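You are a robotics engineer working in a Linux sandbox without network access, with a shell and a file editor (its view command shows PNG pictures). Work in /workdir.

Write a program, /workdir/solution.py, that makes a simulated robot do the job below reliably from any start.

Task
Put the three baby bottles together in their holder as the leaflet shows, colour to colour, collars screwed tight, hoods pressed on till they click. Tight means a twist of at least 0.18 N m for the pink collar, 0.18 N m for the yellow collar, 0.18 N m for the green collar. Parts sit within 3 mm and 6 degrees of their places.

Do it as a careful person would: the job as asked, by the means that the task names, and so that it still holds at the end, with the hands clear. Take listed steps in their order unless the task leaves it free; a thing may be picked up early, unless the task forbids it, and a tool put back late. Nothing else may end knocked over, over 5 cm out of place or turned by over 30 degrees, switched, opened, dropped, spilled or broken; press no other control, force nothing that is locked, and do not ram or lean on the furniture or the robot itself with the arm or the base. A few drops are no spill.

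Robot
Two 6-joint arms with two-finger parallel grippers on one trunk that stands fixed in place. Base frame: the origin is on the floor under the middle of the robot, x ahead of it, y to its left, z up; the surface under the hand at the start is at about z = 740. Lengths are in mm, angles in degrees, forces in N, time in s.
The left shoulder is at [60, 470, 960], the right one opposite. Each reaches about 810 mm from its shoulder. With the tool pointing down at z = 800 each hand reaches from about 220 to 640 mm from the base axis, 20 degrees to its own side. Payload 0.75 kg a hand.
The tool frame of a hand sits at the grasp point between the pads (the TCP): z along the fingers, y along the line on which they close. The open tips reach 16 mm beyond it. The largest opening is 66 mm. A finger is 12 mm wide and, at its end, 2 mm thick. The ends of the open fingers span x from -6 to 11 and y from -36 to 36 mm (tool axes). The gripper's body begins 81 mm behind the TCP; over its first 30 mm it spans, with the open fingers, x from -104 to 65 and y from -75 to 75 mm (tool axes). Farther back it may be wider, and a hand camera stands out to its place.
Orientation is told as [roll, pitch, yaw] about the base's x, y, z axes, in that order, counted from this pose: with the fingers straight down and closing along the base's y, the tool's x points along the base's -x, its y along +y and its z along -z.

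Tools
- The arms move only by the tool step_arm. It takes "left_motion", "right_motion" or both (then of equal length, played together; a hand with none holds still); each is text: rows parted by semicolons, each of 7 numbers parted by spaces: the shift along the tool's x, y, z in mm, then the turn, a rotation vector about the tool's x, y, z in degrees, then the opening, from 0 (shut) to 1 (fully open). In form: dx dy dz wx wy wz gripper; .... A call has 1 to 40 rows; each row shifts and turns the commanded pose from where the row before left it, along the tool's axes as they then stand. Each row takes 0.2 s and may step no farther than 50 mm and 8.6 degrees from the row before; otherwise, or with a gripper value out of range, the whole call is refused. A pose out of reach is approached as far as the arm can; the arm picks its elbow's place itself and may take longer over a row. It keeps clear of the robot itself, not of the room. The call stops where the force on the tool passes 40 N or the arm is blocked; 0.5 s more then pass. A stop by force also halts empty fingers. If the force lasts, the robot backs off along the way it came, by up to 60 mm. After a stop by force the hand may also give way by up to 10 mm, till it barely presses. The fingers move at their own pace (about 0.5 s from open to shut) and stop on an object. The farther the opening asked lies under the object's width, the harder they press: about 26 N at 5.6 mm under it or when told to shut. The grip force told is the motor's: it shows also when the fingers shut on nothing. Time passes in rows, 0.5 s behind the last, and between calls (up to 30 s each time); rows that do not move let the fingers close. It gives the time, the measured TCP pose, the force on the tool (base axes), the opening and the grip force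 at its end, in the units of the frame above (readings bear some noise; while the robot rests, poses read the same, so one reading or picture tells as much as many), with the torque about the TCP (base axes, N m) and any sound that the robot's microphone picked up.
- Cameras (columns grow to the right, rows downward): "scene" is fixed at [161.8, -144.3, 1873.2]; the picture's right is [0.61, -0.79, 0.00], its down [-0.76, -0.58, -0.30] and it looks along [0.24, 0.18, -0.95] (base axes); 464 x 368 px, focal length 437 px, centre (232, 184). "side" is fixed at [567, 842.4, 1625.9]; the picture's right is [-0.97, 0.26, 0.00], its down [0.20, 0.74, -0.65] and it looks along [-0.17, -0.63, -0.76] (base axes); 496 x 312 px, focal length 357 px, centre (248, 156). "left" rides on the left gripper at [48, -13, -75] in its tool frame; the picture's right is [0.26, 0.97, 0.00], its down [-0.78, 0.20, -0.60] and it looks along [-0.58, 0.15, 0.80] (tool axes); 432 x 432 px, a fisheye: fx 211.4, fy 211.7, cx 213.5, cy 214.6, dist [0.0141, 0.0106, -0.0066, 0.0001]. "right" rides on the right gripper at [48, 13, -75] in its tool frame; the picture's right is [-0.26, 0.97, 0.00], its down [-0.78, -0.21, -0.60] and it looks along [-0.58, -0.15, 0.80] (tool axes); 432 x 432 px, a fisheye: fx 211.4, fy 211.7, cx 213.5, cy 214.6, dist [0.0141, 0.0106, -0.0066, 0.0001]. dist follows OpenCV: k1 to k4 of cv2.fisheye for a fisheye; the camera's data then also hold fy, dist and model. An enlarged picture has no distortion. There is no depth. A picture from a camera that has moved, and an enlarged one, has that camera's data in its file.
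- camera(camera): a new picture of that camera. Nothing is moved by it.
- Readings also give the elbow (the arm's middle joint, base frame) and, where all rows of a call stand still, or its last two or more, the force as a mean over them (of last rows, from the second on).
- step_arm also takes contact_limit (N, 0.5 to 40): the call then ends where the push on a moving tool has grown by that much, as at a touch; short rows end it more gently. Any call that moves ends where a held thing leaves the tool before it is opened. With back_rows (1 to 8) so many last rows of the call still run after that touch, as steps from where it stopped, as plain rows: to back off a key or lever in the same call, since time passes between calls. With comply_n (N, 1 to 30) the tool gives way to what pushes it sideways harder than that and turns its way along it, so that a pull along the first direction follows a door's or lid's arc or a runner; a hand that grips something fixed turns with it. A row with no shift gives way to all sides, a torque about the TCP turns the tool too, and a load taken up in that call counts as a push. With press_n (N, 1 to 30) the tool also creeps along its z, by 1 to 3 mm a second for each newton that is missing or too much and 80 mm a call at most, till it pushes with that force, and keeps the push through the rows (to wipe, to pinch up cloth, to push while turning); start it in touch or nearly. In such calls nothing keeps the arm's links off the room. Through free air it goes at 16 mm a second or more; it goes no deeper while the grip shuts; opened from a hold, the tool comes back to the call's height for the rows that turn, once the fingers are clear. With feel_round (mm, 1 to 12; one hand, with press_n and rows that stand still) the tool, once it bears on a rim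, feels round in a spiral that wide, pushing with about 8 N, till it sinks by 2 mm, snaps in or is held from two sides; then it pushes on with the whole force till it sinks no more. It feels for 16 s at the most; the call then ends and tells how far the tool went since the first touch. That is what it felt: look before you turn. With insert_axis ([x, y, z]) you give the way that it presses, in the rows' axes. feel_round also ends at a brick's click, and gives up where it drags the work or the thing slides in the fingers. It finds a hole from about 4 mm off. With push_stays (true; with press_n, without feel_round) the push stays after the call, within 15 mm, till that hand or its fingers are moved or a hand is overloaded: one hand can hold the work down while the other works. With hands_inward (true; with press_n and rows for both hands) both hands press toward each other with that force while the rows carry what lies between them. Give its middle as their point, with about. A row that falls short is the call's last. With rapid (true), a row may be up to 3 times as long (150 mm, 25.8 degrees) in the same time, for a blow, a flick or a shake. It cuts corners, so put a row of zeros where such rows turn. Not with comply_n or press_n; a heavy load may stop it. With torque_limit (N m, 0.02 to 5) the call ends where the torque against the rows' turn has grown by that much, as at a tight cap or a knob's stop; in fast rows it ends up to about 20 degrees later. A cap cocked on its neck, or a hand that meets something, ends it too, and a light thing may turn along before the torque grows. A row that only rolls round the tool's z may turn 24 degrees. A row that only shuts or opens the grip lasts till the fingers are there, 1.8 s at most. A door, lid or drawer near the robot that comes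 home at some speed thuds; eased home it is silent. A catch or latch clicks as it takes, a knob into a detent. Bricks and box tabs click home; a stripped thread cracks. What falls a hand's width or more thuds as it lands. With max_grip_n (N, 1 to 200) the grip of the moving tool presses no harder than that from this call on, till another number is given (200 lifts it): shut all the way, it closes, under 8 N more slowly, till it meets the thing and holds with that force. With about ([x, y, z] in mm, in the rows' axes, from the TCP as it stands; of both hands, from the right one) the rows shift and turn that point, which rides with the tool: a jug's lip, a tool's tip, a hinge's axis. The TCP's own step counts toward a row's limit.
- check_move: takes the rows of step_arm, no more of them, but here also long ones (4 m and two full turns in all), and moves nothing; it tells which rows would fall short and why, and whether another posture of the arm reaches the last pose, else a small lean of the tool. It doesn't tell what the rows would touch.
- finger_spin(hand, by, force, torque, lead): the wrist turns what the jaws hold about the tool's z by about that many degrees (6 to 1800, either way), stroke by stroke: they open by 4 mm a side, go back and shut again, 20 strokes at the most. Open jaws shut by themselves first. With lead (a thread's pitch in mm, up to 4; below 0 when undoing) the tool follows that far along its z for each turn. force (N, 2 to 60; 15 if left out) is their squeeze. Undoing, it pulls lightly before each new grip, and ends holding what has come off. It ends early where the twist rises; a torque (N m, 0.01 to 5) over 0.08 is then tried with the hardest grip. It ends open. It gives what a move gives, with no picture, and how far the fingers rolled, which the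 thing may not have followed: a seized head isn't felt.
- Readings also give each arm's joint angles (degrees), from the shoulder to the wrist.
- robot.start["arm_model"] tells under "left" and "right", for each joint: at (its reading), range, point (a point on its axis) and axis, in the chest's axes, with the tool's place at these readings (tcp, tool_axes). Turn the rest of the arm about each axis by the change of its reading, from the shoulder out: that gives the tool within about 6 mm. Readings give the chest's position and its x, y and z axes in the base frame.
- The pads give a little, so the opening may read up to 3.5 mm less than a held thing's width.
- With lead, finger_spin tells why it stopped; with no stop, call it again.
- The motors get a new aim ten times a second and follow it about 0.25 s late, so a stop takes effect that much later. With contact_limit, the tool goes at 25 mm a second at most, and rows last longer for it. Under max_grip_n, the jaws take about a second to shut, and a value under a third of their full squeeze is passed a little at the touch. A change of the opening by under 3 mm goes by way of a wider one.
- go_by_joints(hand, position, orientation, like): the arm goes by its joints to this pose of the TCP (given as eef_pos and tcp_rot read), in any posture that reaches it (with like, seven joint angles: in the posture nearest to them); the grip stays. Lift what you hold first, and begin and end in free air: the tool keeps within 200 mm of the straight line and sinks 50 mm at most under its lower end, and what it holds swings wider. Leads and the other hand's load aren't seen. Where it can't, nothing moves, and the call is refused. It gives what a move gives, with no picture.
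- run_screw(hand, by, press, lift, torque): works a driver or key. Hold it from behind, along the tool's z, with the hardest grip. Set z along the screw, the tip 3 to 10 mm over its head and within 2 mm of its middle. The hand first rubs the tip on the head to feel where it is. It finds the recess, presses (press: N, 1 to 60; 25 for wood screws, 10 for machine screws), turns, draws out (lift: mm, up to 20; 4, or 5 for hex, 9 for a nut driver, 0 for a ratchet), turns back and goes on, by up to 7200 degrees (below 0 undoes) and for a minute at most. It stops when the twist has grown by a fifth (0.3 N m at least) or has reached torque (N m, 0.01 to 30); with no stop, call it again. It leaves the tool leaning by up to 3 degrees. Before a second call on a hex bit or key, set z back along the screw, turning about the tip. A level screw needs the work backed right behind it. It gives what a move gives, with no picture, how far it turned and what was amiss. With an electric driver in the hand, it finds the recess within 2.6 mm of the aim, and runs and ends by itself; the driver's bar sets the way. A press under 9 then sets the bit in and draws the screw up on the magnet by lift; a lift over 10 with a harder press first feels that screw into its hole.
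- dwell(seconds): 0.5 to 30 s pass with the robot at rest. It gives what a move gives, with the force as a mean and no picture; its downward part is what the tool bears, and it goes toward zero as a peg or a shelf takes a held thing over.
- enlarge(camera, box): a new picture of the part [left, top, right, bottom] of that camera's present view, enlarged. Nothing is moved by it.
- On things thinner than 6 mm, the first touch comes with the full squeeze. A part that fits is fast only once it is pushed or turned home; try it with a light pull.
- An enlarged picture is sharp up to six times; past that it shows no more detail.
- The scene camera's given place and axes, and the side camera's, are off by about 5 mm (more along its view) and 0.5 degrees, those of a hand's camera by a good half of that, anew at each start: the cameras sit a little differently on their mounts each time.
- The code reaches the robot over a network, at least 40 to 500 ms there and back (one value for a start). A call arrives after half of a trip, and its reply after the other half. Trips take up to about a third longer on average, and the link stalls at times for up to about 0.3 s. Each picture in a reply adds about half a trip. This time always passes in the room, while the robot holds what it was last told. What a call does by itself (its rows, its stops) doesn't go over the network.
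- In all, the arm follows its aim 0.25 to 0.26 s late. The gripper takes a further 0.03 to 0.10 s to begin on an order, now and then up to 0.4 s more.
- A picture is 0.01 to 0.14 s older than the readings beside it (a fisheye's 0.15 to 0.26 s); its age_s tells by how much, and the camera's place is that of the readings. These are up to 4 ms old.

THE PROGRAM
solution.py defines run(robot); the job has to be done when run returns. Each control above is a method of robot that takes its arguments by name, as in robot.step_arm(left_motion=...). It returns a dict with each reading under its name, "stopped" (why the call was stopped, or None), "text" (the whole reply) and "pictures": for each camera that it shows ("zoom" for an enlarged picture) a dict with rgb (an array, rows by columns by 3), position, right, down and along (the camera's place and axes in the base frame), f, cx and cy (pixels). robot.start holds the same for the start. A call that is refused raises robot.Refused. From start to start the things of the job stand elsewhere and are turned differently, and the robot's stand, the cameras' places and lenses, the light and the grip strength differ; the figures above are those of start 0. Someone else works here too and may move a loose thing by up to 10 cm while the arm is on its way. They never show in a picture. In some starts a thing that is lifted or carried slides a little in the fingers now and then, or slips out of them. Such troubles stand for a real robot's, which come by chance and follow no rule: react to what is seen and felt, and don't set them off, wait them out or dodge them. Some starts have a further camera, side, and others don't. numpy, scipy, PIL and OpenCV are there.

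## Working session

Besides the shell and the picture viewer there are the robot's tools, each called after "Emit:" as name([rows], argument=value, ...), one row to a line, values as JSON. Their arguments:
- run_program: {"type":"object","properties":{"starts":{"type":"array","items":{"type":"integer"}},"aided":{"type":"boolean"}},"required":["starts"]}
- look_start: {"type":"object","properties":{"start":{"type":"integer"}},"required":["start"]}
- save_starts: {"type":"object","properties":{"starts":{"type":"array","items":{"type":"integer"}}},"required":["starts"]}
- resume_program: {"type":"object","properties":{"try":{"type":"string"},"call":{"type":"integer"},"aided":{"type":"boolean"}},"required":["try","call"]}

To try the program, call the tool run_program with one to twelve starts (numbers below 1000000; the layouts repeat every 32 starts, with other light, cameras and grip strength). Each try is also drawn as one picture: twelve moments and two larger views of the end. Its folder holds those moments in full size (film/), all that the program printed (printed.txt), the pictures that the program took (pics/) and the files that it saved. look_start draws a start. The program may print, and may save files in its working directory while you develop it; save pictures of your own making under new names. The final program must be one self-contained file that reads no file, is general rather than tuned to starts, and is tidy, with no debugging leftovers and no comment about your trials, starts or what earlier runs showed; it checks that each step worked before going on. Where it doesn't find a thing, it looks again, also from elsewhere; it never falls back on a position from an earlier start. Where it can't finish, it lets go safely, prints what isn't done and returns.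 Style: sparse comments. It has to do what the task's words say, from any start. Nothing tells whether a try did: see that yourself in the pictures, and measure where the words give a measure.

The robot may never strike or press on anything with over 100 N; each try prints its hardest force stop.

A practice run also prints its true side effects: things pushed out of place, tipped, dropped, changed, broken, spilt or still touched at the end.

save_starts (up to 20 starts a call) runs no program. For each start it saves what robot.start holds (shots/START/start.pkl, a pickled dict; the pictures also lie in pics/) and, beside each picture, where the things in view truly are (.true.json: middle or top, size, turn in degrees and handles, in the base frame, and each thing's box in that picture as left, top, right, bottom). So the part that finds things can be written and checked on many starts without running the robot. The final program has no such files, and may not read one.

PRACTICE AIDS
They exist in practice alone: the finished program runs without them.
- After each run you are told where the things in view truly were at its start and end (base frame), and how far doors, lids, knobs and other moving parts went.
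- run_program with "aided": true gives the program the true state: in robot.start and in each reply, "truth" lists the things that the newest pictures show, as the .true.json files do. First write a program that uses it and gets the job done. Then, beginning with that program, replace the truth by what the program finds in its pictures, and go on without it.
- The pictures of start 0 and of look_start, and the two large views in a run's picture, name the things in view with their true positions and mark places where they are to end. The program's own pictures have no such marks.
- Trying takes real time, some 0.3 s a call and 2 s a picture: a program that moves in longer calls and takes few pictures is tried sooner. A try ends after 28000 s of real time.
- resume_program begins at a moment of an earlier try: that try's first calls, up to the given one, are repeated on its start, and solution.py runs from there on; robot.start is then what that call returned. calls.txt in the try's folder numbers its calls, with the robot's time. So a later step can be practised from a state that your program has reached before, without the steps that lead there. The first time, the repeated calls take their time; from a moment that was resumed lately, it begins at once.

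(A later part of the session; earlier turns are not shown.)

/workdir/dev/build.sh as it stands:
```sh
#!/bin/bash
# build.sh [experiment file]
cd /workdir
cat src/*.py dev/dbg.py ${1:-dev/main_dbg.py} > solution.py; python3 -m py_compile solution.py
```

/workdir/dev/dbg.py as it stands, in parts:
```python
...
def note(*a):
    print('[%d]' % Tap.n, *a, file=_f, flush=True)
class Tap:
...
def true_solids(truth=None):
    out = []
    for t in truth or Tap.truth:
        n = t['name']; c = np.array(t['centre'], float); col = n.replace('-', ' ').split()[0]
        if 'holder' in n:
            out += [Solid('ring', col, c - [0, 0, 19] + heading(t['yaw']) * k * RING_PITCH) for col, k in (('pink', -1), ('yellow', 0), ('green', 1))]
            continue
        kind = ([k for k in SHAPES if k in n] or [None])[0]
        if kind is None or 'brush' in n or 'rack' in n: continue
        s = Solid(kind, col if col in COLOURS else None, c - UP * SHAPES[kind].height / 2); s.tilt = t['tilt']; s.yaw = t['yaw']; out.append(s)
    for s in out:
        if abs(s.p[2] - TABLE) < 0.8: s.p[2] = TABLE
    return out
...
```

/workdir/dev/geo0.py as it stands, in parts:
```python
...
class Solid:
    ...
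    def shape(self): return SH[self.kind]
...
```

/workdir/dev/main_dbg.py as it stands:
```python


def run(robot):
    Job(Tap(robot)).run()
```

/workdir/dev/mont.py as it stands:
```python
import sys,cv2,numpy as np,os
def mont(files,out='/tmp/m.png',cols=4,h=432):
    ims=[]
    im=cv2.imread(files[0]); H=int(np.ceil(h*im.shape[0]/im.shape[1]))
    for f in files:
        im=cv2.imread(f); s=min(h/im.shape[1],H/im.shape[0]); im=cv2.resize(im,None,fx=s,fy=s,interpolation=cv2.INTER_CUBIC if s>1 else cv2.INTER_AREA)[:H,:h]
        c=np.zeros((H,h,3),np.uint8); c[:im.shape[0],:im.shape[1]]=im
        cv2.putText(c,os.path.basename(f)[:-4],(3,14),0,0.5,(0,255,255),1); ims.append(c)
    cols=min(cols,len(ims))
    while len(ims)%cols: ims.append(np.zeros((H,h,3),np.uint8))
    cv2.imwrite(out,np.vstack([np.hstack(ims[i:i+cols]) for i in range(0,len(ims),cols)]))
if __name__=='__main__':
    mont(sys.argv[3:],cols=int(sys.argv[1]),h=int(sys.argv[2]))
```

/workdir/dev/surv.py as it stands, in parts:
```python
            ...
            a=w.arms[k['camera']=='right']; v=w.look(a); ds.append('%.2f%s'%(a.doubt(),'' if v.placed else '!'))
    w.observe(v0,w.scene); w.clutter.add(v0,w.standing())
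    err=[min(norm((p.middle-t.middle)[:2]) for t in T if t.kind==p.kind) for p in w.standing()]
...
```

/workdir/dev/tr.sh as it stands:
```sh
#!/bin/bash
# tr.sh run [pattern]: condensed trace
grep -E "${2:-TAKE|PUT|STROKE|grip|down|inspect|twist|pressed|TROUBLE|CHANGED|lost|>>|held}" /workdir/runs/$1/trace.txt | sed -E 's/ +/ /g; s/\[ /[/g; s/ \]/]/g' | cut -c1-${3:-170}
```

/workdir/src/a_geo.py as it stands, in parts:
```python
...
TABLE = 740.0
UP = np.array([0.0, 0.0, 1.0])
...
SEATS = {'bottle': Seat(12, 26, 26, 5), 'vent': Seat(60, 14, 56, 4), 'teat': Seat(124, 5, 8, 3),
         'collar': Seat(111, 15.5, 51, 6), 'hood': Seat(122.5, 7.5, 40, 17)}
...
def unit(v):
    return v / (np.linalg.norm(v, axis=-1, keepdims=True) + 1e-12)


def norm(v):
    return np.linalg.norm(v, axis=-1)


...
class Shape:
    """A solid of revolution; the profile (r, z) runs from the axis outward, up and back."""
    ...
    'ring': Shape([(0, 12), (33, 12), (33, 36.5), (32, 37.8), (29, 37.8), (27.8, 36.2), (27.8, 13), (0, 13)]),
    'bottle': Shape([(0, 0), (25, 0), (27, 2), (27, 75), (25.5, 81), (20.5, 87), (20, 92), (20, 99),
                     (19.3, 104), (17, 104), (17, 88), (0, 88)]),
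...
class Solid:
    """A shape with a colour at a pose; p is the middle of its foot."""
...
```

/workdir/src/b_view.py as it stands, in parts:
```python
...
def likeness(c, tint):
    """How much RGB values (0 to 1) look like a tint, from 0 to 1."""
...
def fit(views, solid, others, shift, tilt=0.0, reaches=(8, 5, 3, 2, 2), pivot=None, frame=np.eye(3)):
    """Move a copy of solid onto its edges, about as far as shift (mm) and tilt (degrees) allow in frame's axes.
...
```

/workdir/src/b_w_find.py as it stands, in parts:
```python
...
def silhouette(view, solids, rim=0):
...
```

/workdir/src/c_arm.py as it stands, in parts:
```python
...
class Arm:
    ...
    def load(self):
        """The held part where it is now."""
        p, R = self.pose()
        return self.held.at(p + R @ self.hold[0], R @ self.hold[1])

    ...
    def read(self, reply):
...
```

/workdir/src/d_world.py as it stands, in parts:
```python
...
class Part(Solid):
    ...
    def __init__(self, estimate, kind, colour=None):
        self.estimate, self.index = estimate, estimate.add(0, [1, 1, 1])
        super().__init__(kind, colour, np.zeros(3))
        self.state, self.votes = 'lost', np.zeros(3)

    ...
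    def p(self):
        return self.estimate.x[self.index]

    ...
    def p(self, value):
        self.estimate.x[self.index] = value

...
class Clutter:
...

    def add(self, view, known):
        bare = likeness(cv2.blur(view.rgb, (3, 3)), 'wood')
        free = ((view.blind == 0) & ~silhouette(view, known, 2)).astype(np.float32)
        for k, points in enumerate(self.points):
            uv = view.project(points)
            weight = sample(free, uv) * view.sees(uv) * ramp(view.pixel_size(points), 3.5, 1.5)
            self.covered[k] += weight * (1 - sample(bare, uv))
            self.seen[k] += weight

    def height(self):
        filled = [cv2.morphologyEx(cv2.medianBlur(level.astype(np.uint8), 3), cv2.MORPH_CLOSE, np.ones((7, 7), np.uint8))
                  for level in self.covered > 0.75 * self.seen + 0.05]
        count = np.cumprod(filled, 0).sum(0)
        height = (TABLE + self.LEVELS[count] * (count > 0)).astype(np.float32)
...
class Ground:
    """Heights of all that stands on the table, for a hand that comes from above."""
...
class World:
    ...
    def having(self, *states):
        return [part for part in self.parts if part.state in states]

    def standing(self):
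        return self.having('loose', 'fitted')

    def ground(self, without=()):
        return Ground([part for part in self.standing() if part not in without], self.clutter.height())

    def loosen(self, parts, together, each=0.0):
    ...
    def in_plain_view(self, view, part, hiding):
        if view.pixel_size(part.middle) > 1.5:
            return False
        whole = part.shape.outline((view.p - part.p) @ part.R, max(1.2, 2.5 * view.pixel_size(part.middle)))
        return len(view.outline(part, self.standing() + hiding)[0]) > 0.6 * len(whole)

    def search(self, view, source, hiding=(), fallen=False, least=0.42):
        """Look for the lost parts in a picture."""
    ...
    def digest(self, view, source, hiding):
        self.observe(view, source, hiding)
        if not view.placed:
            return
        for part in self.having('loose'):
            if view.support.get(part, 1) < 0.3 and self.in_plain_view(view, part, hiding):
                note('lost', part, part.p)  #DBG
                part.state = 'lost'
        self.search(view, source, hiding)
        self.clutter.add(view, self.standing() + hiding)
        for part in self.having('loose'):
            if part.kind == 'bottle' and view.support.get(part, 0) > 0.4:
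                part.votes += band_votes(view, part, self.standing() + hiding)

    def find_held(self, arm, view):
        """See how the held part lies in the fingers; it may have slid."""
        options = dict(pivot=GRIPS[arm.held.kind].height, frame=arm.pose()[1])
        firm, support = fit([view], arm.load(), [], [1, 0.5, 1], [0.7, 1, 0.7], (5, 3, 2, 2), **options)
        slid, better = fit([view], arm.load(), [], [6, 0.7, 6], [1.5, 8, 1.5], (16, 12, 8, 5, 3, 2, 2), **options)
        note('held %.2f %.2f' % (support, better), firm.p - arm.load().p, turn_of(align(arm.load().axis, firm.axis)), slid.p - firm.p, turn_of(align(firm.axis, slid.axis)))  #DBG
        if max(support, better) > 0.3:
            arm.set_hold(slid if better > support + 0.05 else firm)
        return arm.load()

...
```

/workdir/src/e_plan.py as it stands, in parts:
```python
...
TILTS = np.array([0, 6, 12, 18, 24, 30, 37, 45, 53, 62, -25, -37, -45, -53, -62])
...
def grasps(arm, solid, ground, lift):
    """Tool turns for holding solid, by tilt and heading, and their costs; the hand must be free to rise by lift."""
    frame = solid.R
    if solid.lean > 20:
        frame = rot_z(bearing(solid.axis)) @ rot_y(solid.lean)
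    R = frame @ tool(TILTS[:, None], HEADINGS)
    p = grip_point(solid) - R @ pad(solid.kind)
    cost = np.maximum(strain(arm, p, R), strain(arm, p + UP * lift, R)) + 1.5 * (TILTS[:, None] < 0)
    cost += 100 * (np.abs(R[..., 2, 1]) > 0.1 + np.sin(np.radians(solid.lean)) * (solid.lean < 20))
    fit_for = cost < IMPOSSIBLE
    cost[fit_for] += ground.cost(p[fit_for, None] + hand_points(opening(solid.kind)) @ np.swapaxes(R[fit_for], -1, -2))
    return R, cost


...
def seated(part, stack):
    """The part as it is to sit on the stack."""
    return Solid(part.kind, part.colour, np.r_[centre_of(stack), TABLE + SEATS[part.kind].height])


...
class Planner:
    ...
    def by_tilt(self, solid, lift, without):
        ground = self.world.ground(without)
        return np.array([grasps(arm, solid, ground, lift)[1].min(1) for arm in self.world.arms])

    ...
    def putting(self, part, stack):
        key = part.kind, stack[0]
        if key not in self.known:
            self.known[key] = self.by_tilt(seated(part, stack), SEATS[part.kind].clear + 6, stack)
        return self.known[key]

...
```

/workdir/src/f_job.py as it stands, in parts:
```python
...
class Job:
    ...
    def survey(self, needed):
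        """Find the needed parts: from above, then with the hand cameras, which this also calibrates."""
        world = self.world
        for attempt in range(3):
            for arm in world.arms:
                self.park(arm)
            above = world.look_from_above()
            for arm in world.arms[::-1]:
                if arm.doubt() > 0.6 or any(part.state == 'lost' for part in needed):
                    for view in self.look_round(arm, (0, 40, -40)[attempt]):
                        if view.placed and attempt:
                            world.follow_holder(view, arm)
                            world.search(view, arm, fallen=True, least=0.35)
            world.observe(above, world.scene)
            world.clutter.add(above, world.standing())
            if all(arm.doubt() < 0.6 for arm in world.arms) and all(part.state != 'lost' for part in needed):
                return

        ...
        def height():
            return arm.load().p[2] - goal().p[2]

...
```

```bash
cd /workdir; ls runs/023_start3 | head -50; dev/tr.sh 023_start3 | tail -30
```

```text
calls.txt
film
film.png
log.pkl
pics
printed.txt
solution.py
trace.txt
v0012_scene.jpg
v0014_right.jpg
v0016_right.jpg
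v0018_right.jpg
v0021_left.jpg
v0023_left.jpg
v0025_left.jpg
v0027_left.jpg
v0029_left.jpg
v0031_left.jpg
v0039_left.jpg
v0044_left.jpg
v0047_left.jpg
v0056_left.jpg
v0058_left.jpg
v0060_left.jpg
v0064_left.jpg
v0068_left.jpg
v0081_left.jpg
v0083_left.jpg
v0095_scene.jpg
v0097_left.jpg
v0099_left.jpg
v0102_left.jpg
v0106_left.jpg
v0108_left.jpg
v0118_left.jpg
v0120_left.jpg
v0124_left.jpg
v0128_left.jpg
[29] TAKE bottle [467.5 762.6 739.2] 0 left tilt 24 way 12 cost 1.4
[40] grip 37.2 [1.5 0.2 -0.2] bot(469 762 740 y-66 t0)
[41] PUT bottle [519.6 300.7 752.] tilt 24 way 192 cost 5.0
[44] held 0.72 0.73 [-2.4 -1.3 0.7] [-0.7 1. -0.] [-0. -0. 0.] [-0. 0. 0.]
[47] held 0.78 0.78 [0.2 0.4 -0.] [0.2 -0.1 0.] [0. 0. 0.] [0. -0. -0.]
[52] down [-0.4 0.7 -0.] [7.9 -1.4 11.8] 
[56] inspect bottle 0.74 [0.8 1.3 0.6] 0.5 hol(520 300 740 y-90 t0) bot(520 301 752 y114 t0)
[56] TAKE bottle [439.6 640.8 740.1] 0 left tilt 0 way 24 cost 0.0
[61] grip 37.2 [1.3 0.3 0.3] bot(441 640 740 y46 t0)
[62] PUT bottle [518.7 388.7 752.] tilt 0 way 348 cost 15.0
[64] held 0.83 0.78 [1.3 -0. -0.3] [0.1 -0.5 -0.] [-0.1 -0.5 -0.] [-0.3 0. -0.]
[68] held 0.85 0.86 [0.9 -0. -0.1] [0. -0.6 -0.] [0. 0. 0.] [0. -0. 0.]
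[77] down [-1.8 1.4 0.2] [4.3 -0.7 9.7] 
[81] inspect bottle 0.68 [-1.7 3.2 1.2] 4.0 bot(519 388 752 y8 t0)
[83] lost bottle [405. 509.5 740.3]
[83] inspect bottle 0.85 [-0.3 0.1 -0.1] 0.4 bot(519 388 752 y8 t0)
[97] TAKE bottle [405.2 509.6 739.9] 0 left tilt 12 way 24 cost 7.3
[103] grip 37.2 [-2.4 -0.3 -1.3] bot(407 509 740 y-76 t0)
[104] PUT bottle [517.8 213.3 752.] tilt 12 way 72 cost 0.8
[106] held 0.79 0.79 [0.5 0.4 0.] [0.6 -0.5 0.] [0. -0. 0.1] [0. -0. 0.]
[106] lost yellow collar [347.8 303.6 740.5]
[108] held 0.74 0.74 [-0. -0. -0.] [-0. 0. 0.] [-0. 0. -0.] [-0. 0. 0.]
[114] down [0.4 0. -0.1] [-0.8 0.4 4.9] 
[118] inspect bottle 0.72 [0.1 0.6 0.1] 0.4 bot(520 213 752 y-29 t0)
[118] TAKE vent [338.2 635.3 740.6] 0 left tilt -25 way 36 cost 2.6
[125] grip 37.2 [0.1 -0.9 -0.8] tub(340 635 740 y-70 t0)
[126] PUT vent [518.6 302.2 800.] tilt -25 way 0 cost 6.4
[128] held 0.70 0.69 [0.6 -0.1 -0.] [-0.1 -0.1 -0.] [0.4 -0.1 -0.1] [-0.1 -0.4 0.]
[128] TROUBLE the bottle isn't where it was
```

View /workdir/start0/pics/000_side.png

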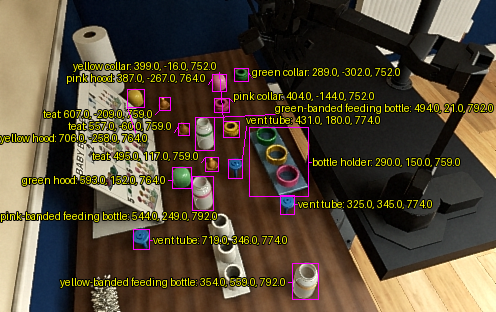

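```bash
cd /workdir; python3 - <<'E'
import re
def sub(f,a,b,n=1):
    s=open(f).read(); assert s.count(a)>=1,(f,a); open(f,'w').write(s.replace(a,b) if n==0 else s.replace(a,b,n))
W='src/d_world.py'
sub(W,"self.state, self.votes = 'lost', np.zeros(3)","self.state, self.votes, self.missed = 'lost', np.zeros(3), 0")
sub(W,"""    def add(self, view, known):
        bare = likeness(cv2.blur(view.rgb, (3, 3)), 'wood')
        free = ((view.blind == 0) & ~silhouette(view, known, 2)).astype(np.float32)
""","""    def add(self, view, known, plate):
        bare = likeness(cv2.blur(view.rgb, (3, 3)), 'wood')
        free = ((view.blind == 0) & ~silhouette(view, known + plate, 2)).astype(np.float32)
""")
sub(W,"""            self.seen[k] += weight

""","""            self.seen[k] += weight
        for solid in known + plate:
            if solid.p[2] < TABLE + 5:
                self.covered[:, norm((self.points[0] - solid.middle)[..., :2]) < solid.shape.radius + 8] = 0

""")
sub(W,"""    def ground(self, without=()):
        return Ground([part for part in self.standing() if part not in without], self.clutter.height())
""","""    def plate(self):
        \"\"\"The holder's base, as discs along its length and at its corners.\"\"\"
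        rings = [stack[0].p * [1, 1, 0] + UP * TABLE for stack in self.stacks if stack[0].state == 'fitted']
        if not rings:
            return []
        centre, along = np.mean(rings, 0), unit(max((a - b for a in rings for b in rings), key=norm))
        return [Solid('plate', None, centre + along * a + np.cross(UP, along) * b) for a in np.linspace(-115, 115, 9) for b in (-28, 28)]

    def ground(self, without=()):
        return Ground([part for part in self.standing() + self.plate() if part not in without], self.clutter.height())
""")
sub(W,"""        for part in self.having('loose'):
            if view.support.get(part, 1) < 0.3 and self.in_plain_view(view, part, hiding):
                note('lost', part, part.p)  #DBG
                part.state = 'lost'
        self.search(view, source, hiding)
        self.clutter.add(view, self.standing() + hiding)
""","""        missed = [part for part in self.having('loose') if view.support.get(part, 1) < 0.25 and self.in_plain_view(view, part, hiding)]
        for part in missed:
            note('missed', part, part.p, part.missed)  #DBG
            part.state, part.missed = 'lost', part.missed + 1
        self.search(view, source, hiding)
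        for part in self.parts:
            if part in missed and part.missed < 2:
                part.state = 'loose'
            if view.support.get(part, 0) > 0.4:
                part.missed = 0
        self.clutter.add(view, self.standing() + hiding, self.plate())
""")
sub(W,"fit([view], arm.load(), [], [1, 0.5, 1], [0.7, 1, 0.7], (5, 3, 2, 2)","fit([view], arm.load(), [], [1.5, 0.5, 1], [0.7, 1, 0.7], (6, 4, 2, 2)")
sub('src/a_geo.py',"""    'bottle': Shape([(0, 0), (25""","""    'plate': Shape([(0, 0), (24, 0), (24, 12), (0, 12)]),
    'bottle': Shape([(0, 0), (25""")
J='src/f_job.py'
sub(J,"world.clutter.add(above, world.standing())","world.clutter.add(above, world.standing(), world.plate())")
P='src/e_plan.py'
sub(P,"""self.by_tilt(seated(part, stack), SEATS[part.kind].clear + 6, stack)
""","""self.by_tilt(seated(part, stack), SEATS[part.kind].clear + 6, stack) + 100 * (TILTS < 0)
""")
sub(P,"+ 1.5 * (TILTS[:, None] < 0)\n","+ 1.5 * (TILTS[:, None] < 0)\n")
E
sed -i 's/w.clutter.add(v0,w.standing())/w.clutter.add(v0,w.standing(),w.plate())/' dev/surv.py
sed -i "s/if k in n\] or/if k in n and k != 'plate'] or/" dev/dbg.py
export OMP_NUM_THREADS=1 OPENBLAS_NUM_THREADS=1; python3 dev/surv.py 020_start0 020_start1 020_start3 020_start5 020_start8 020_start10
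```

```text
020_start0 18 18 err 9.6 12.0 0.43 0.35 0.33 0.32 0.33 0.31 0.29 y[0.1 1.5 0. ] p[1.4 0.  0. ] g[0.  0.  5.7] 4.0s 2.6s
020_start1 18 18 err 4.7 5.9 0.41 0.36 0.35 0.35 0.38 0.34 0.30 y[0.1 3.4 0. ] g[0.  0.  0.4] p[0. 0. 0.] 3.8s 2.9s
020_start3 18 18 err 0.9 1.9 0.39 0.36 0.35 0.35 0.46 0.37 0.29 p[0.3 0.  0. ] g[0.  0.  0.9] y[0. 0. 0.] 3.8s 2.6s
020_start5 18 18 err 1.8 2.4 0.27 0.24 0.22 0.22 0.25 0.23 0.21 p[2.9 0.  0. ] g[0. 0. 2.] y[0.  1.1 0. ] 5.2s 2.6s
020_start8 18 18 err 5.6 6.3 0.41 0.36 0.35 0.34 0.38 0.33 0.30 y[0.  1.3 0. ] p[2.4 0.1 0. ] g[0.  0.1 2.3] 3.7s 2.5s
020_start10 18 18 err 5.1 6.2 0.42 0.36 0.35 0.34 0.37 0.33 0.29 p[1. 0. 0.] g[0.  0.  2.3] y[0. 3. 0.] 3.8s 2.6s
```

View /tmp/m.png

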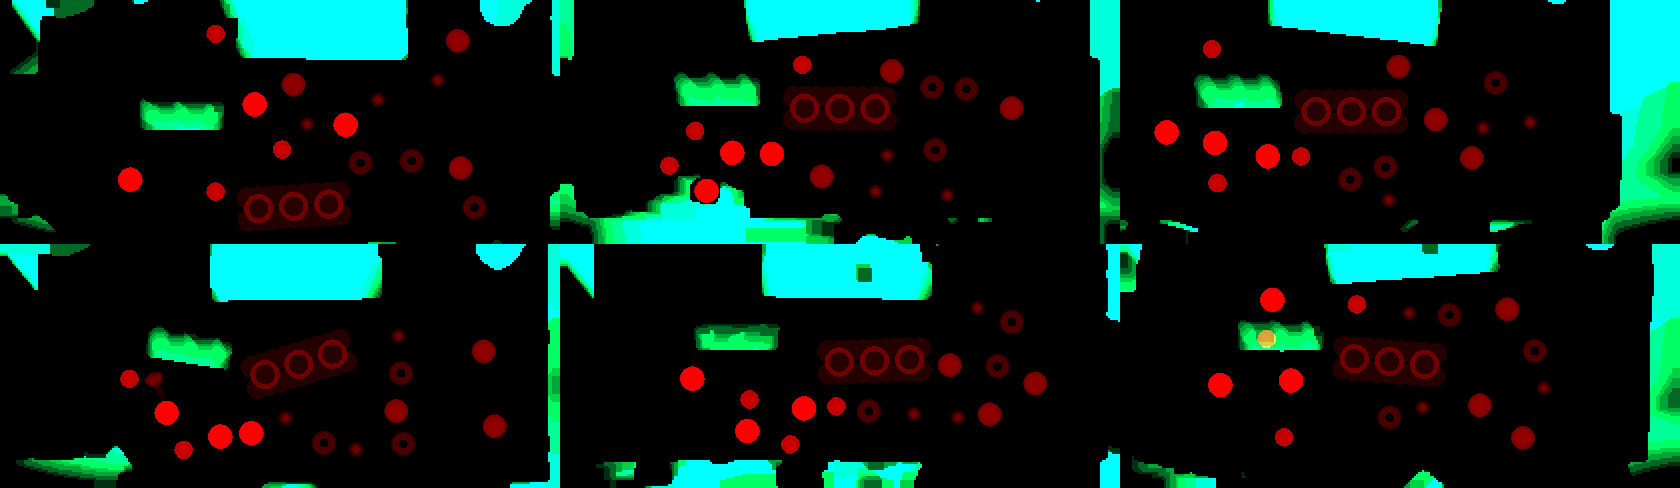

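```bash
cd /workdir; grep -n "plate" src/*.py | cut -c1-150; dev/build.sh && echo built
```

```text
src/a_geo.py:128:    'plate': Shape([(0, 0), (24, 0), (24, 12), (0, 12)]),
src/d_world.py:58:    def add(self, view, known, plate):
src/d_world.py:60:        free = ((view.blind == 0) & ~silhouette(view, known + plate, 2)).astype(np.float32)
src/d_world.py:66:        for solid in known + plate:
src/d_world.py:117:    def plate(self):
src/d_world.py:123:        return [Solid('plate', None, centre + along * a + np.cross(UP, along) * b) for a in np.linspace(-115, 115, 9) for b in (-28
src/d_world.py:126:        return Ground([part for part in self.standing() + self.plate() if part not in without], self.clutter.height())
src/d_world.py:267:        self.clutter.add(view, self.standing() + hiding, self.plate())
src/f_job.py:76:            world.clutter.add(above, world.standing(), world.plate())
built
```

Emit:
run_program(starts=[0,3,5,8], aided=true)

```text
start 0: the program ran to its end; ended at 1021 s after 561 calls; force stops 2, the hardest at 42 N; side effects: none; picture: runs/024_start0/film.png
truly, at the start (base frame, mm): bottle holder middle [290.0, 150.0, 759.0], turned -86.0 degrees; pink-banded feeding bottle middle [544.0, 249.0, 792.0], turned 57.0 degrees; vent tube middle [719.0, 346.0, 774.0], turned 12.0 degrees; teat middle [557.0, -60.0, 759.0], turned 161.0 degrees; yellow-banded feeding bottle middle [354.0, 559.0, 792.0], turned -54.0 degrees; vent tube middle [431.0, 180.0, 774.0], turned 90.0 degrees; teat middle [495.0, 117.0, 759.0], turned 63.0 degrees; green-banded feeding bottle middle [494.0, 21.0, 792.0], turned -52.0 degrees; vent tube middle [325.0, 345.0, 774.0], turned 135.0 degrees; teat middle [607.0, -209.0, 759.0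], turned -33.0 degrees; pink collar middle [404.0, -144.0, 752.0], turned -14.0 degrees; pink hood middle [387.0, -267.0, 764.0], turned 19.0 degrees; yellow collar middle [399.0, -16.0, 752.0], turned -175.0 degrees; yellow hood middle [706.0, -258.0, 764.0], turned -162.0 degrees; green collar middle [289.0, -302.0, 752.0], turned -8.0 degrees; green hood middle [593.0, 152.0, 764.0], turned -95.0 degrees
truly, at the end (base frame, mm): bottle holder middle [289.0, 150.0, 759.0], turned -86.0 degrees; pink-banded feeding bottle middle [283.0, 239.0, 804.0], turned 37.0 degrees; vent tube middle [295.0, 63.0, 834.0], turned -42.0 degrees; teat middle [289.0, 151.0, 883.0], turned 87.0 degrees; yellow-banded feeding bottle middle [289.0, 151.0, 804.0], turned 127.0 degrees; vent tube middle [283.0, 239.0, 834.0], turned 71.0 degrees; teat middle [283.0, 239.0, 883.0], turned 38.0 degrees; green-banded feeding bottle middle [295.0, 63.0, 804.0], turned -69.0 degrees; vent tube middle [290.0, 151.0, 834.0], turned -10.0 degrees; teat middle [294.0, 63.0, 883.0], turned 8.0 degrees; pink collar middle [283.0, 239.0, 857.0], turned 79.0 degrees; pink hood middle [283.0, 239.0, 887.0], turned -31.0 degrees; yellow collar middle [289.0, 151.0, 857.0], turned -124.0 degrees; yellow hood middle [289.0, 151.0, 887.0], turned -118.0 degrees; green collar middle [295.0, 63.0, 857.0], turned 65.0 degrees; green hood middle [295.0, 63.0, 887.0], turned -131.0 degrees

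start 3: the program crashed; ended at 442 s after 290 calls; force stops 0; side effects: feed collar green is still touched; feed collar green does not stay where it was left; picture: runs/024_start3/film.png
truly, at the start (base frame, mm): bottle holder middle [520.0, 300.0, 759.0], turned -90.0 degrees; pink-banded feeding bottle middle [440.0, 640.0, 792.0], turned 46.0 degrees; vent tube middle [341.0, 634.0, 774.0], turned -70.0 degrees; teat middle [494.0, -146.0, 759.0], turned 48.0 degrees; yellow-banded feeding bottle middle [467.0, 762.0, 792.0], turned -67.0 degrees; vent tube middle [675.0, 649.0, 774.0], turned -110.0 degrees; teat middle [299.0, 206.0, 759.0], turned 64.0 degrees; green-banded feeding bottle middle [407.0, 508.0, 792.0], turned -76.0 degrees; vent tube middle [408.0, 425.0, 774.0], turned 153.0 degrees; teat middle [479.0, -29.0, 759.0], turned 120.0 degrees; pink collar middle [592.0, -60.0, 752.0], turned 99.0 degrees; pink hood middle [500.0, 89.0, 764.0], turned 1.0 degrees; yellow collar middle [350.0, 303.0, 752.0], turned -15.0 degrees; yellow hood middle [405.0, -1.0, 764.0], turned -13.0 degrees; green collar middle [381.0, 215.0, 752.0], turned 51.0 degrees; green hood middle [632.0, 183.0, 764.0], turned 73.0 degrees
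truly, at the end (base frame, mm): bottle holder middle [520.0, 300.0, 759.0], turned -90.0 degrees; pink-banded feeding bottle middle [519.0, 389.0, 804.0], turned 9.0 degrees; vent tube middle [520.0, 212.0, 834.0], turned -140.0 degrees; teat middle [519.0, 388.0, 883.0], turned 121.0 degrees; yellow-banded feeding bottle middle [520.0, 300.0, 804.0], turned -128.0 degrees; vent tube middle [518.0, 389.0, 834.0], turned -134.0 degrees; teat middle [519.0, 299.0, 883.0], turned 87.0 degrees; green-banded feeding bottle middle [520.0, 211.0, 804.0], turned -122.0 degrees; vent tube middle [519.0, 300.0, 834.0], turned 140.0 degrees; teat middle [521.0, 213.0, 883.0], turned 133.0 degrees; pink collar middle [592.0, -60.0, 752.0], turned 99.0 degrees; pink hood middle [500.0, 89.0, 764.0], turned 1.0 degrees; yellow collar middle [350.0, 303.0, 752.0], turned -15.0 degrees; yellow hood middle [405.0, -1.0, 764.0], turned -13.0 degrees; green collar middle [522.0, 213.0, 923.0], turned 63.0 degrees; green hood middle [632.0, 183.0, 764.0], turned 73.0 degrees
Trying again: the teat isn't where it was.
Traceback (most recent call last):
  File "solution.py", line 1690, in run
    Job(Tap(robot)).run()
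    ~~~~~~~~~~~~~~~~~~~^^
  File "solution.py", line 1619, in run
    if not self.step():
           ~~~~~~~~~^^
  File "solution.py", line 1596, in step
    self.put(move.arm, stack, move.spot)
    ~~~~~~~~^^^^^^^^^^^^^^^^^^^^^^^^^^^^
  File "solution.py", line 1388, in put
    raise Trouble("the %s isn't where it was" % stack[-1])
<run_path>.Trouble: the teat isn't where it was

start 5: the program crashed; ended at 234 s after 142 calls; force stops 1, the hardest at 45 N; side effects: feed stand is still touched; picture: runs/024_start5/film.png
truly, at the start (base frame, mm): bottle holder middle [498.0, 133.0, 759.0], turned -73.0 degrees; pink-banded feeding bottle middle [316.0, 330.0, 792.0], turned -97.0 degrees; vent tube middle [283.0, 421.0, 774.0], turned -98.0 degrees; teat middle [363.0, 166.0, 759.0], turned -27.0 degrees; yellow-banded feeding bottle middle [376.0, 464.0, 792.0], turned -24.0 degrees; vent tube middle [440.0, 486.0, 753.0], turned 128.0 degrees; teat middle [568.0, -116.0, 759.0], turned 33.0 degrees; green-banded feeding bottle middle [325.0, 252.0, 792.0], turned 5.0 degrees; vent tube middle [461.0, 557.0, 774.0], turned 76.0 degrees; teat middle [284.0, -9.0, 759.0], turned -129.0 degrees; pink collar middle [299.0, -128.0, 752.0], turned -63.0 degrees; pink hood middle [343.0, -356.0, 764.0], turned -127.0 degrees; yellow collar middle [475.0, -122.0, 752.0], turned -80.0 degrees; yellow hood middle [530.0, -329.0, 764.0], turned 27.0 degrees; green collar middle [301.0, 70.0, 752.0], turned 113.0 degrees; green hood middle [380.0, -110.0, 764.0], turned 94.0 degrees
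truly, at the end (base frame, mm): bottle holder middle [498.0, 133.0, 759.0], turned -73.0 degrees; pink-banded feeding bottle middle [472.0, 219.0, 804.0], turned -97.0 degrees; vent tube middle [472.0, 219.0, 834.0], turned -122.0 degrees; teat middle [363.0, 166.0, 759.0], turned -27.0 degrees; yellow-banded feeding bottle middle [497.0, 134.0, 804.0], turned -59.0 degrees; vent tube middle [440.0, 486.0, 753.0], turned 128.0 degrees; teat middle [568.0, -116.0, 759.0], turned 33.0 degrees; green-banded feeding bottle middle [523.0, 48.0, 804.0], turned 29.0 degrees; vent tube middle [498.0, 133.0, 834.0], turned 29.0 degrees; teat middle [284.0, -9.0, 759.0], turned -129.0 degrees; pink collar middle [299.0, -128.0, 752.0], turned -63.0 degrees; pink hood middle [343.0, -356.0, 764.0], turned -127.0 degrees; yellow collar middle [475.0, -122.0, 752.0], turned -80.0 degrees; yellow hood middle [530.0, -329.0, 764.0], turned 27.0 degrees; green collar middle [301.0, 70.0, 752.0], turned 113.0 degrees; green hood middle [380.0, -110.0, 764.0], turned 94.0 degrees
Trying again: the left arm was stopped: stopped in row 5 (left hand): the force on the tool passed its limit at 45 N (the readings are from after the stop); the commanded pose is now the measured one.
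Traceback (most recent call last):
  File "solution.py", line 1690, in run
    Job(Tap(robot)).run()
    ~~~~~~~~~~~~~~~~~~~^^
  File "solution.py", line 1619, in run
    if not self.step():
           ~~~~~~~~~^^
  File "solution.py", line 1595, in step
    self.take(move.arm, part, move.tilt)
    ~~~~~~~~~^^^^^^^^^^^^^^^^^^^^^^^^^^^
  File "solution.py", line 1343, in take
    arm.settle(p, R, pad(kind), 1.0)
    ~~~~~~~~~~^^^^^^^^^^^^^^^^^^^^^^
  File "solution.py", line 748, in settle
    self.move(self.line(p, R, 6))
    ~~~~~~~~~^^^^^^^^^^^^^^^^^^^^
  File "solution.py", line 714, in move
    raise Trouble('the %s arm was stopped: %s' % (self.side, stopped))
<run_path>.Trouble: the left arm was stopped: stopped in row 5 (left hand): the force on the tool passed its limit at 45 N (the readings are from after the stop); the commanded pose is now the measured one

start 8: the program crashed; ended at 339 s after 183 calls; force stops 0; side effects: feed teat2 is still touched; picture: runs/024_start8/film.png
truly, at the start (base frame, mm): bottle holder middle [503.0, 88.0, 759.0], turned -88.0 degrees; pink-banded feeding bottle middle [328.0, 406.0, 792.0], turned -90.0 degrees; vent tube middle [407.0, 400.0, 774.0], turned -81.0 degrees; teat middle [635.0, -169.0, 759.0], turned -99.0 degrees; yellow-banded feeding bottle middle [459.0, 544.0, 792.0], turned 31.0 degrees; vent tube middle [390.0, 183.0, 774.0], turned -69.0 degrees; teat middle [370.0, -10.0, 759.0], turned 71.0 degrees; green-banded feeding bottle middle [384.0, 265.0, 792.0], turned 84.0 degrees; vent tube middle [295.0, 299.0, 774.0], turned 112.0 degrees; teat middle [361.0, -120.0, 759.0], turned -136.0 degrees; pink collar middle [600.0, -256.0, 752.0], turned 32.0 degrees; pink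 hood middle [369.0, -199.0, 764.0], turned 22.0 degrees; yellow collar middle [489.0, -220.0, 752.0], turned 2.0 degrees; yellow hood middle [446.0, -314.0, 764.0], turned -47.0 degrees; green collar middle [377.0, 102.0, 752.0], turned 77.0 degrees; green hood middle [492.0, -100.0, 764.0], turned 2.0 degrees
truly, at the end (base frame, mm): bottle holder middle [504.0, 88.0, 759.0], turned -88.0 degrees; pink-banded feeding bottle middle [500.0, 176.0, 804.0], turned -112.0 degrees; vent tube middle [502.0, 88.0, 834.0], turned -129.0 degrees; teat middle [635.0, -169.0, 759.0], turned -99.0 degrees; yellow-banded feeding bottle middle [503.0, 88.0, 804.0], turned -17.0 degrees; vent tube middle [506.0, -1.0, 834.0], turned -118.0 degrees; teat middle [370.0, -10.0, 759.0], turned 71.0 degrees; green-banded feeding bottle middle [506.0, -1.0, 804.0], turned 34.0 degrees; vent tube middle [501.0, 176.0, 834.0], turned 111.0 degrees; teat middle [336.0, -73.0, 760.0], turned -139.0 degrees; pink collar middle [600.0, -256.0, 752.0], turned 32.0 degrees; pink hood middle [369.0, -199.0, 764.0], turned 22.0 degrees; yellow collar middle [489.0, -220.0, 752.0], turned 2.0 degrees; yellow hood middle [446.0, -314.0, 764.0], turned -47.0 degrees; green collar middle [377.0, 102.0, 752.0], turned 77.0 degrees; green hood middle [492.0, -100.0, 764.0], turned 2.0 degrees
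Trying again: the grip on the teat is wrong.
Traceback (most recent call last):
  File "solution.py", line 1690, in run
    Job(Tap(robot)).run()
    ~~~~~~~~~~~~~~~~~~~^^
  File "solution.py", line 1619, in run
    if not self.step():
           ~~~~~~~~~^^
  File "solution.py", line 1595, in step
    self.take(move.arm, part, move.tilt)
    ~~~~~~~~~^^^^^^^^^^^^^^^^^^^^^^^^^^^
  File "solution.py", line 1353, in take
    raise Trouble('the grip on the %s is wrong' % part)
<run_path>.Trouble: the grip on the teat is wrong
```

```bash
cd /workdir; cat > dev/main_dbg.py <<'E'


def run(robot):
    import traceback
    try:
        Job(Tap(robot)).run()
    except Exception as e:
        note('CRASH', traceback.format_exc())
        print('CRASH', repr(e)[:200])
E
dev/tr.sh 024_start0 "PUT collar|STROKE|collar grip|twist|pressed|>>|PUT hood|down|inspect (pink|yellow|green)" 190 | sed -n '10,200p' | cut -c1-190
```

```text
[240] down [0.3 1.7 -0.3] [2.7 5.1 10.5] 
[259] down [0.4 0.5 -0.1] [2.4 -0.7 10.5] 
[263] inspect pink collar 0.86 [0. 0.5 0.1] 1.1 bot(284 239 752 y44 t0) tub(284 238 800 y78 t0) tea(284 238 864 y52 t0) col(284 239 851 y-86 t0)
[263] STROKE pink collar [277.8 233. 851.3] left tilt 0 way -276 span 290
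[268] collar grip 51.9 [-0.2 -0. -1.] bot(284 239 752 y44 t0) tub(284 238 800 y78 t0) tea(284 238 864 y52 t0) col(284 238 851 y-86 t0)
[270] twist 290 turned 290 F [2.6 -3.6 9.4] T [-27. -25. -1.] [-1.2 -0.6 -4.1] None
[272] STROKE pink collar [277.6 233.2 847.8] left tilt 0 way -324 span 246
[282] collar grip 51.9 [0.5 1.1 -0.5] bot(283 239 752 y41 t1) tub(282 239 800 y76 t1) tea(281 240 864 y43 t1) col(282 239 848 y-13 t1)
[284] twist 246 turned 246 F [-2.4 1.8 19.6] T [-20. -27. 7.] [-1.3 -0.2 -3.2] None
[286] STROKE pink collar [276.1 232.9 845.] left tilt 6 way -120 span 90
[292] collar grip 44.5 [-0.5 0.2 -0.9] bot(282 238 752 y40 t0) tub(282 239 800 y74 t0) tea(282 239 864 y42 t0) col(282 239 845 y103 t0)
[294] pressed 29.08 [6.4 -5.4 36.6] 44.5
[295] >> step_arm stopped in row 12 (left hand): the torque grew by the amount asked; the commanded pose is now the measured one
[295] twist 90 turned 25 F [2.6 -1.8 4.] T [25. 9. -12.] [0.1 -0.9 -0.2] stopped in row 12 (left hand): the torque grew by the amount
[299] inspect pink collar 0.79 [0.1 -0.1 -0.4] 2.5 bot(283 238 752 y37 t0) tub(283 238 800 y72 t0) tea(282 238 864 y39 t0) col(283 238 845 y80 t0)
[315] down [0.1 2. -0.1] [2. -3.8 10.5] 
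[319] inspect yellow collar 0.70 [-0.7 1.2 0.8] 1.0 hol(290 150 740 y-86 t0) tea(289 151 864 y-163 t0) bot(289 151 752 y-126 t0) tub(289 151 800 y99 t0) col(289 151 851 y173 t0)
[319] STROKE yellow collar [282.2 145.2 851.7] left tilt 0 way -270 span 290
[324] collar grip 52.6 [0. 0.5 -0.8] hol(290 150 740 y-86 t0) tea(289 151 864 y-163 t0) bot(289 151 752 y-126 t0) tub(289 151 800 y99 t0) col(289 151 851 y173 t0)
[326] twist 290 turned 290 F [3.1 -3.7 7.9] T [-20. -22. 2.] [-0.7 0.1 -3.9] None
[328] STROKE yellow collar [282.2 145.2 848.2] left tilt 0 way -294 span 246.47493029307623
[333] collar grip 52.6 [-0.1 -0.7 0.6] hol(290 150 740 y-86 t0) tea(289 151 864 y-165 t0) bot(289 151 752 y-128 t0) tub(289 151 800 y97 t0) col(289 151 848 y-118 t0)
[335] twist 246.47493029307623 turned 247 F [4.2 -5.4 8.7] T [-2. 9. 2.] [0.2 0.5 -5.1] None
[337] STROKE yellow collar [282. 145.2 845.4] left tilt 0 way -12 span 90
[341] collar grip 45.2 [-0.6 -0.4 -1.2] hol(289 150 740 y-86 t0) tea(288 151 864 y-168 t0) bot(289 151 752 y-131 t0) tub(289 151 800 y94 t0) col(289 150 845 y-5 t0)
[343] pressed 25.45 [4.6 -5.3 35.] 45.2
[344] twist 90 turned 89 F [3.5 -4.7 22.8] T [1. 17. 19.] [-0.7 0.4 -0.] None
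[346] STROKE yellow collar [282. 145.3 845.] left tilt 0 way -12 span 90
[351] collar grip 45.2 [-0.1 0.8 0.3] hol(289 150 740 y-86 t0) tea(289 151 864 y117 t0) bot(288 151 752 y157 t0) tub(289 151 800 y20 t0) col(288 151 845 y-93 t0)
[353] pressed 30.64 [7. -8.7 38.5] 44.9
[354] >> step_arm stopped in row 3 (left hand): the force on the tool passed its limit at 42 N (the readings are from after the stop); the commanded pose is now the measured one
[354] twist 90 turned 1 F [0.1 -1.4 3.9] T [1. 7. -4.] [-0.3 -0.4 0.1] stopped in row 3 (left hand): the force on the tool passed i
[356] STROKE yellow collar [281.9 144.5 845.] left tilt 0 way -12 span 90
[363] collar grip 44.9 [-0.8 0.6 0.4] hol(289 150 740 y-86 t0) tea(290 151 864 y119 t0) bot(289 150 752 y158 t0) tub(290 150 800 y22 t0) col(289 150 845 y-92 t0)
[365] >> step_arm stopped in row 6 (left hand): the force on the tool passed its limit at 41 N (the readings are from after the stop); the commanded pose is now the measured one
[365] pressed 29.31 [3.4 -4.2 37.4] 44.5
[366] >> step_arm stopped in row 15 (left hand): the torque grew by the amount asked; the commanded pose is now the measured one
[366] twist 90 turned 31 F [1.2 -0.6 3.1] T [8. 4. -1.] [-1. 0.2 0.3] stopped in row 15 (left hand): the torque grew by the amount
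[370] inspect yellow collar 0.61 [-0.5 0.4 0.1] 1.6 hol(289 150 740 y-86 t0) tea(289 151 864 y91 t0) bot(289 150 752 y131 t0) tub(289 150 800 y-5 t0) col(289 150 845 y-120 t0)
[390] down [1.8 2.2 15.1] [1.6 4. 9.6] 
[400] down [0.6 1.5 15.4] [-1.3 -0.8 10.5] 
[404] down [0.8 2.2 15.5] [-3.6 -9.9 8.] 
[412] down [-0. -0.8 -0.4] [4.5 10.1 14.1] 
[416] inspect green collar 0.86 [-0.5 0.1 0.1] 0.5 tub(296 62 800 y-36 t0) bot(296 62 752 y-65 t0) tea(296 61 864 y15 t0) col(296 62 851 y-103 t0)
[416] STROKE green collar [288.1 56.2 851.2] left tilt 0 way -276 span 290
[427] collar grip 52.6 [-1.1 1.1 -0.] tub(295 63 800 y-37 t0) bot(295 63 752 y-65 t0) tea(294 63 864 y13 t0) col(295 63 851 y-103 t0)
[429] twist 290 turned 289 F [5.2 -7.4 7.7] T [16. -1. 6.] [-0.5 0.9 -7.] None
[431] STROKE green collar [288.2 56.5 847.7] left tilt 0 way -300 span 246.56784851274443
[437] collar grip 52.3 [0.5 0.4 -1.] tub(295 62 800 y-38 t0) bot(295 62 752 y-66 t0) tea(295 62 864 y12 t0) col(295 62 848 y-37 t0)
[439] twist 246.56784851274443 turned 246 F [3.6 -6.1 7.5] T [-13. -20. 3.] [-1.3 0.7 -5.5] None
[441] STROKE green collar [287.2 56.7 845.] left tilt 0 way -18 span 90
[450] collar grip 45.6 [-0.5 -0. 0.] tub(295 62 800 y-41 t0) bot(295 62 752 y-69 t0) tea(294 63 864 y9 t0) col(295 63 845 y73 t0)
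[452] pressed 28.77 [2.9 -4.3 36.5] 45.6
[453] >> step_arm stopped in row 5 (left hand): the torque grew by the amount asked; the commanded pose is now the measured one
[453] twist 90 turned 8 F [-2.6 3.2 0.] T [-23. -6. 1.] [-0.6 -0.1 0.1] stopped in row 5 (left hand): the torque grew by the amount 
[457] inspect green collar 0.74 [0.3 0.2 -1.2] 1.9 tub(295 62 800 y-41 t0) bot(295 62 752 y-69 t0) tea(295 62 864 y9 t0) col(295 62 845 y65 t0)
[473] down [-0.9 0.5 -0.8] [0.1 0.4 8.4] 
[494] down [0.2 -4.3 4.6] [-0.6 0. 14.1] 
[503] >> step_arm heard: snap
[503] down [0.4 0.8 -0.5] [3.8 -1.8 17.8] snap
[507] inspect pink hood 0.76 [0.3 1. -0.] 0.6 bot(283 239 752 y37 t0) tub(283 239 800 y71 t0) tea(283 239 864 y38 t0) col(283 239 845 y79 t0) hoo(283 239 862 y-31 t0)
[527] >> step_arm heard: snap
[527] down [-0.5 2.2 0.] [2.4 -3.6 20.1] snap
[531] inspect green hood 0.81 [-0.1 0.5 0.1] 0.3 tub(295 63 800 y-42 t0) bot(295 63 752 y-69 t0) tea(294 63 864 y8 t0) col(295 63 845 y65 t0) hoo(295 63 862 y-131 t0)
[556] >> step_arm heard: snap
[556] down [-1.5 -5. -3.8] [0.8 0.7 19.] snap
[560] inspect yellow hood 0.89 [-0.1 -0.5 0.2] 0.0 hol(289 150 740 y-86 t0) tea(289 151 864 y87 t0) bot(289 151 752 y127 t0) tub(290 151 800 y-10 t0) col(289 151 845 y-124 t0) hoo(289 151 86
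```

```bash
cd /workdir; for s in 3 5 8; do echo == $s; tail -n 12 runs/024_start$s/trace.txt | cut -c1-200; done; ls runs/024_start3/v* | tail -2;  ls runs/024_start5/v* | tail -2;  ls runs/024_start8/v* | tail -2
```

```text
== 3
[278] TAKE green collar [382.7 213.7 740.1] 0 left tilt 0 way 324 cost 0.0
[280] seen 0.14 True pr:84 yr:100 gr:94  b:57  v:83  t:74 pc:68 yc:72 gc:67 ph:100
[280] confirm 0.67 0.43 [ 1.6 -0.7 -8.8] 0
[285] settled 4 [ 0.4 -0.2 -1. ] 0.4
[286] seen 0.14 True gr:91  b:47 pc:54 yc:56 gc:61 ph:91
[286] confirm 0.61 0.61 [0.  0.  0.1] 0
[286] settled 0 [ 0.4 -0.2 -1. ] 0.3
[287] grip 52.7 [1.7 0.7 1.6] col(382 213 741 y51 t1)
[288] PUT green collar [522.1 211.8 851. ] tilt 0 way 336 cost 0.0
[290] held 0.69 0.68 [ 1.9 -0.7 -0.1] [-0.3 -0.1 -0. ] [ 0.1 -0.  -0.1] [-0.1 -0.1  0. ]
[290] seen 0.14 True pr:89 yr:86 gr:96  b:54  b:93  b:79  v:85  v:22  v:20  t:75  t:26  t:70 ph:100 yh:87 gh:89
[290] TROUBLE the teat isn't where it was
== 5
[130] settled 2 [-0.5 -0.8  0.6] 0.4
[131] held 0.75 0.75 [ 0.1 -0.   0.1] [-0.  -0.2  0. ] [-0. -0.  0.] [-0. -0. -0.]
[131] seen 0.1 True pr:94 yr:100  t:74  b:83
[131] settled 0 [-0.5 -0.8  0.6] 0.5
[134] down [0.1 1.2 0.5] [ 2.6 -2.1  7. ] 
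[138] seen 0.1 True pr:94 yr:92  b:83  b:79  v:81  v:100  t:75 gc:76
[138] inspect vent 0.82 [0.  0.2 0.3] 1.5 bot(472 219 752 y-97 t0) tub(472 219 800 y-122 t0)
[138] TAKE vent [410.  471.4 742.9] 73 left tilt 37 way 0 cost 17.3
[140] seen 0.14 True  v:67
[140] confirm 0.68 0.66 [-0.8 -0.  -0.5] 75
[142]   >> step_arm stopped in row 5 (left hand): the force on the tool passed its limit at 45 N (the readings are from after the stop); the commanded pose is now the measured one
[142] TROUBLE the left arm was stopped: stopped in row 5 (left hand): the force on the tool passed its limit at 45 N (the readings are from after the stop); the commanded pose is now the measured one
== 8
[170] held 0.76 0.77 [0.6 0.2 0.4] [-0.1  0.   0. ] [-0.  -0.   0.1] [ 0.  -0.1  0. ]
[170] seen 0.23 True yr:60 gr:79  b:35  b:47  t:73 yc:52 ph:100
[173] down [ 1.1 -0.7  1. ] [ 2.3  3.2 10.2] 
[176] TAKE teat [341.  -70.5 740. ] 0 left tilt 18 way 288 cost 0.7
[180] seen 0.21 True gr:96  b:65  t:78  t:69 pc:74 yc:73 ph:99 yh:88 gh:100
[180] confirm 0.79 0.93 [ 0.2 -0.5 -0.6] 0
[181] settled 0 [ 0.2 -0.9 -0.1] 0.3
[182] seen 0.18 True gr:100  t:83  t:61 yc:62 ph:92 yh:90
[182] confirm 0.83 0.85 [-0.2  0.3  0.4] 0
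[182] settled 0 [0.  0.2 0.4] 0.2
[183] grip 34.8 [-0.9  1.4 -2.8] tea(336 -73 740 y-139 t1)
[183] TROUBLE the grip on the teat is wrong
runs/024_start3/v0286_left.jpg
runs/024_start3/v0290_left.jpg
runs/024_start5/v0138_left.jpg
runs/024_start5/v0140_left.jpg
runs/024_start8/v0180_left.jpg
runs/024_start8/v0182_left.jpg
```

```bash
cd /workdir; python3 dev/mont.py 3 640 runs/024_start3/v0290_left.jpg runs/024_start5/v0140_left.jpg runs/024_start8/v0182_left.jpg; ls runs/024_start5/film | tail -4
```

```text
08_150s.png
09_180s.png
10_202s.png
11_234s.png
```

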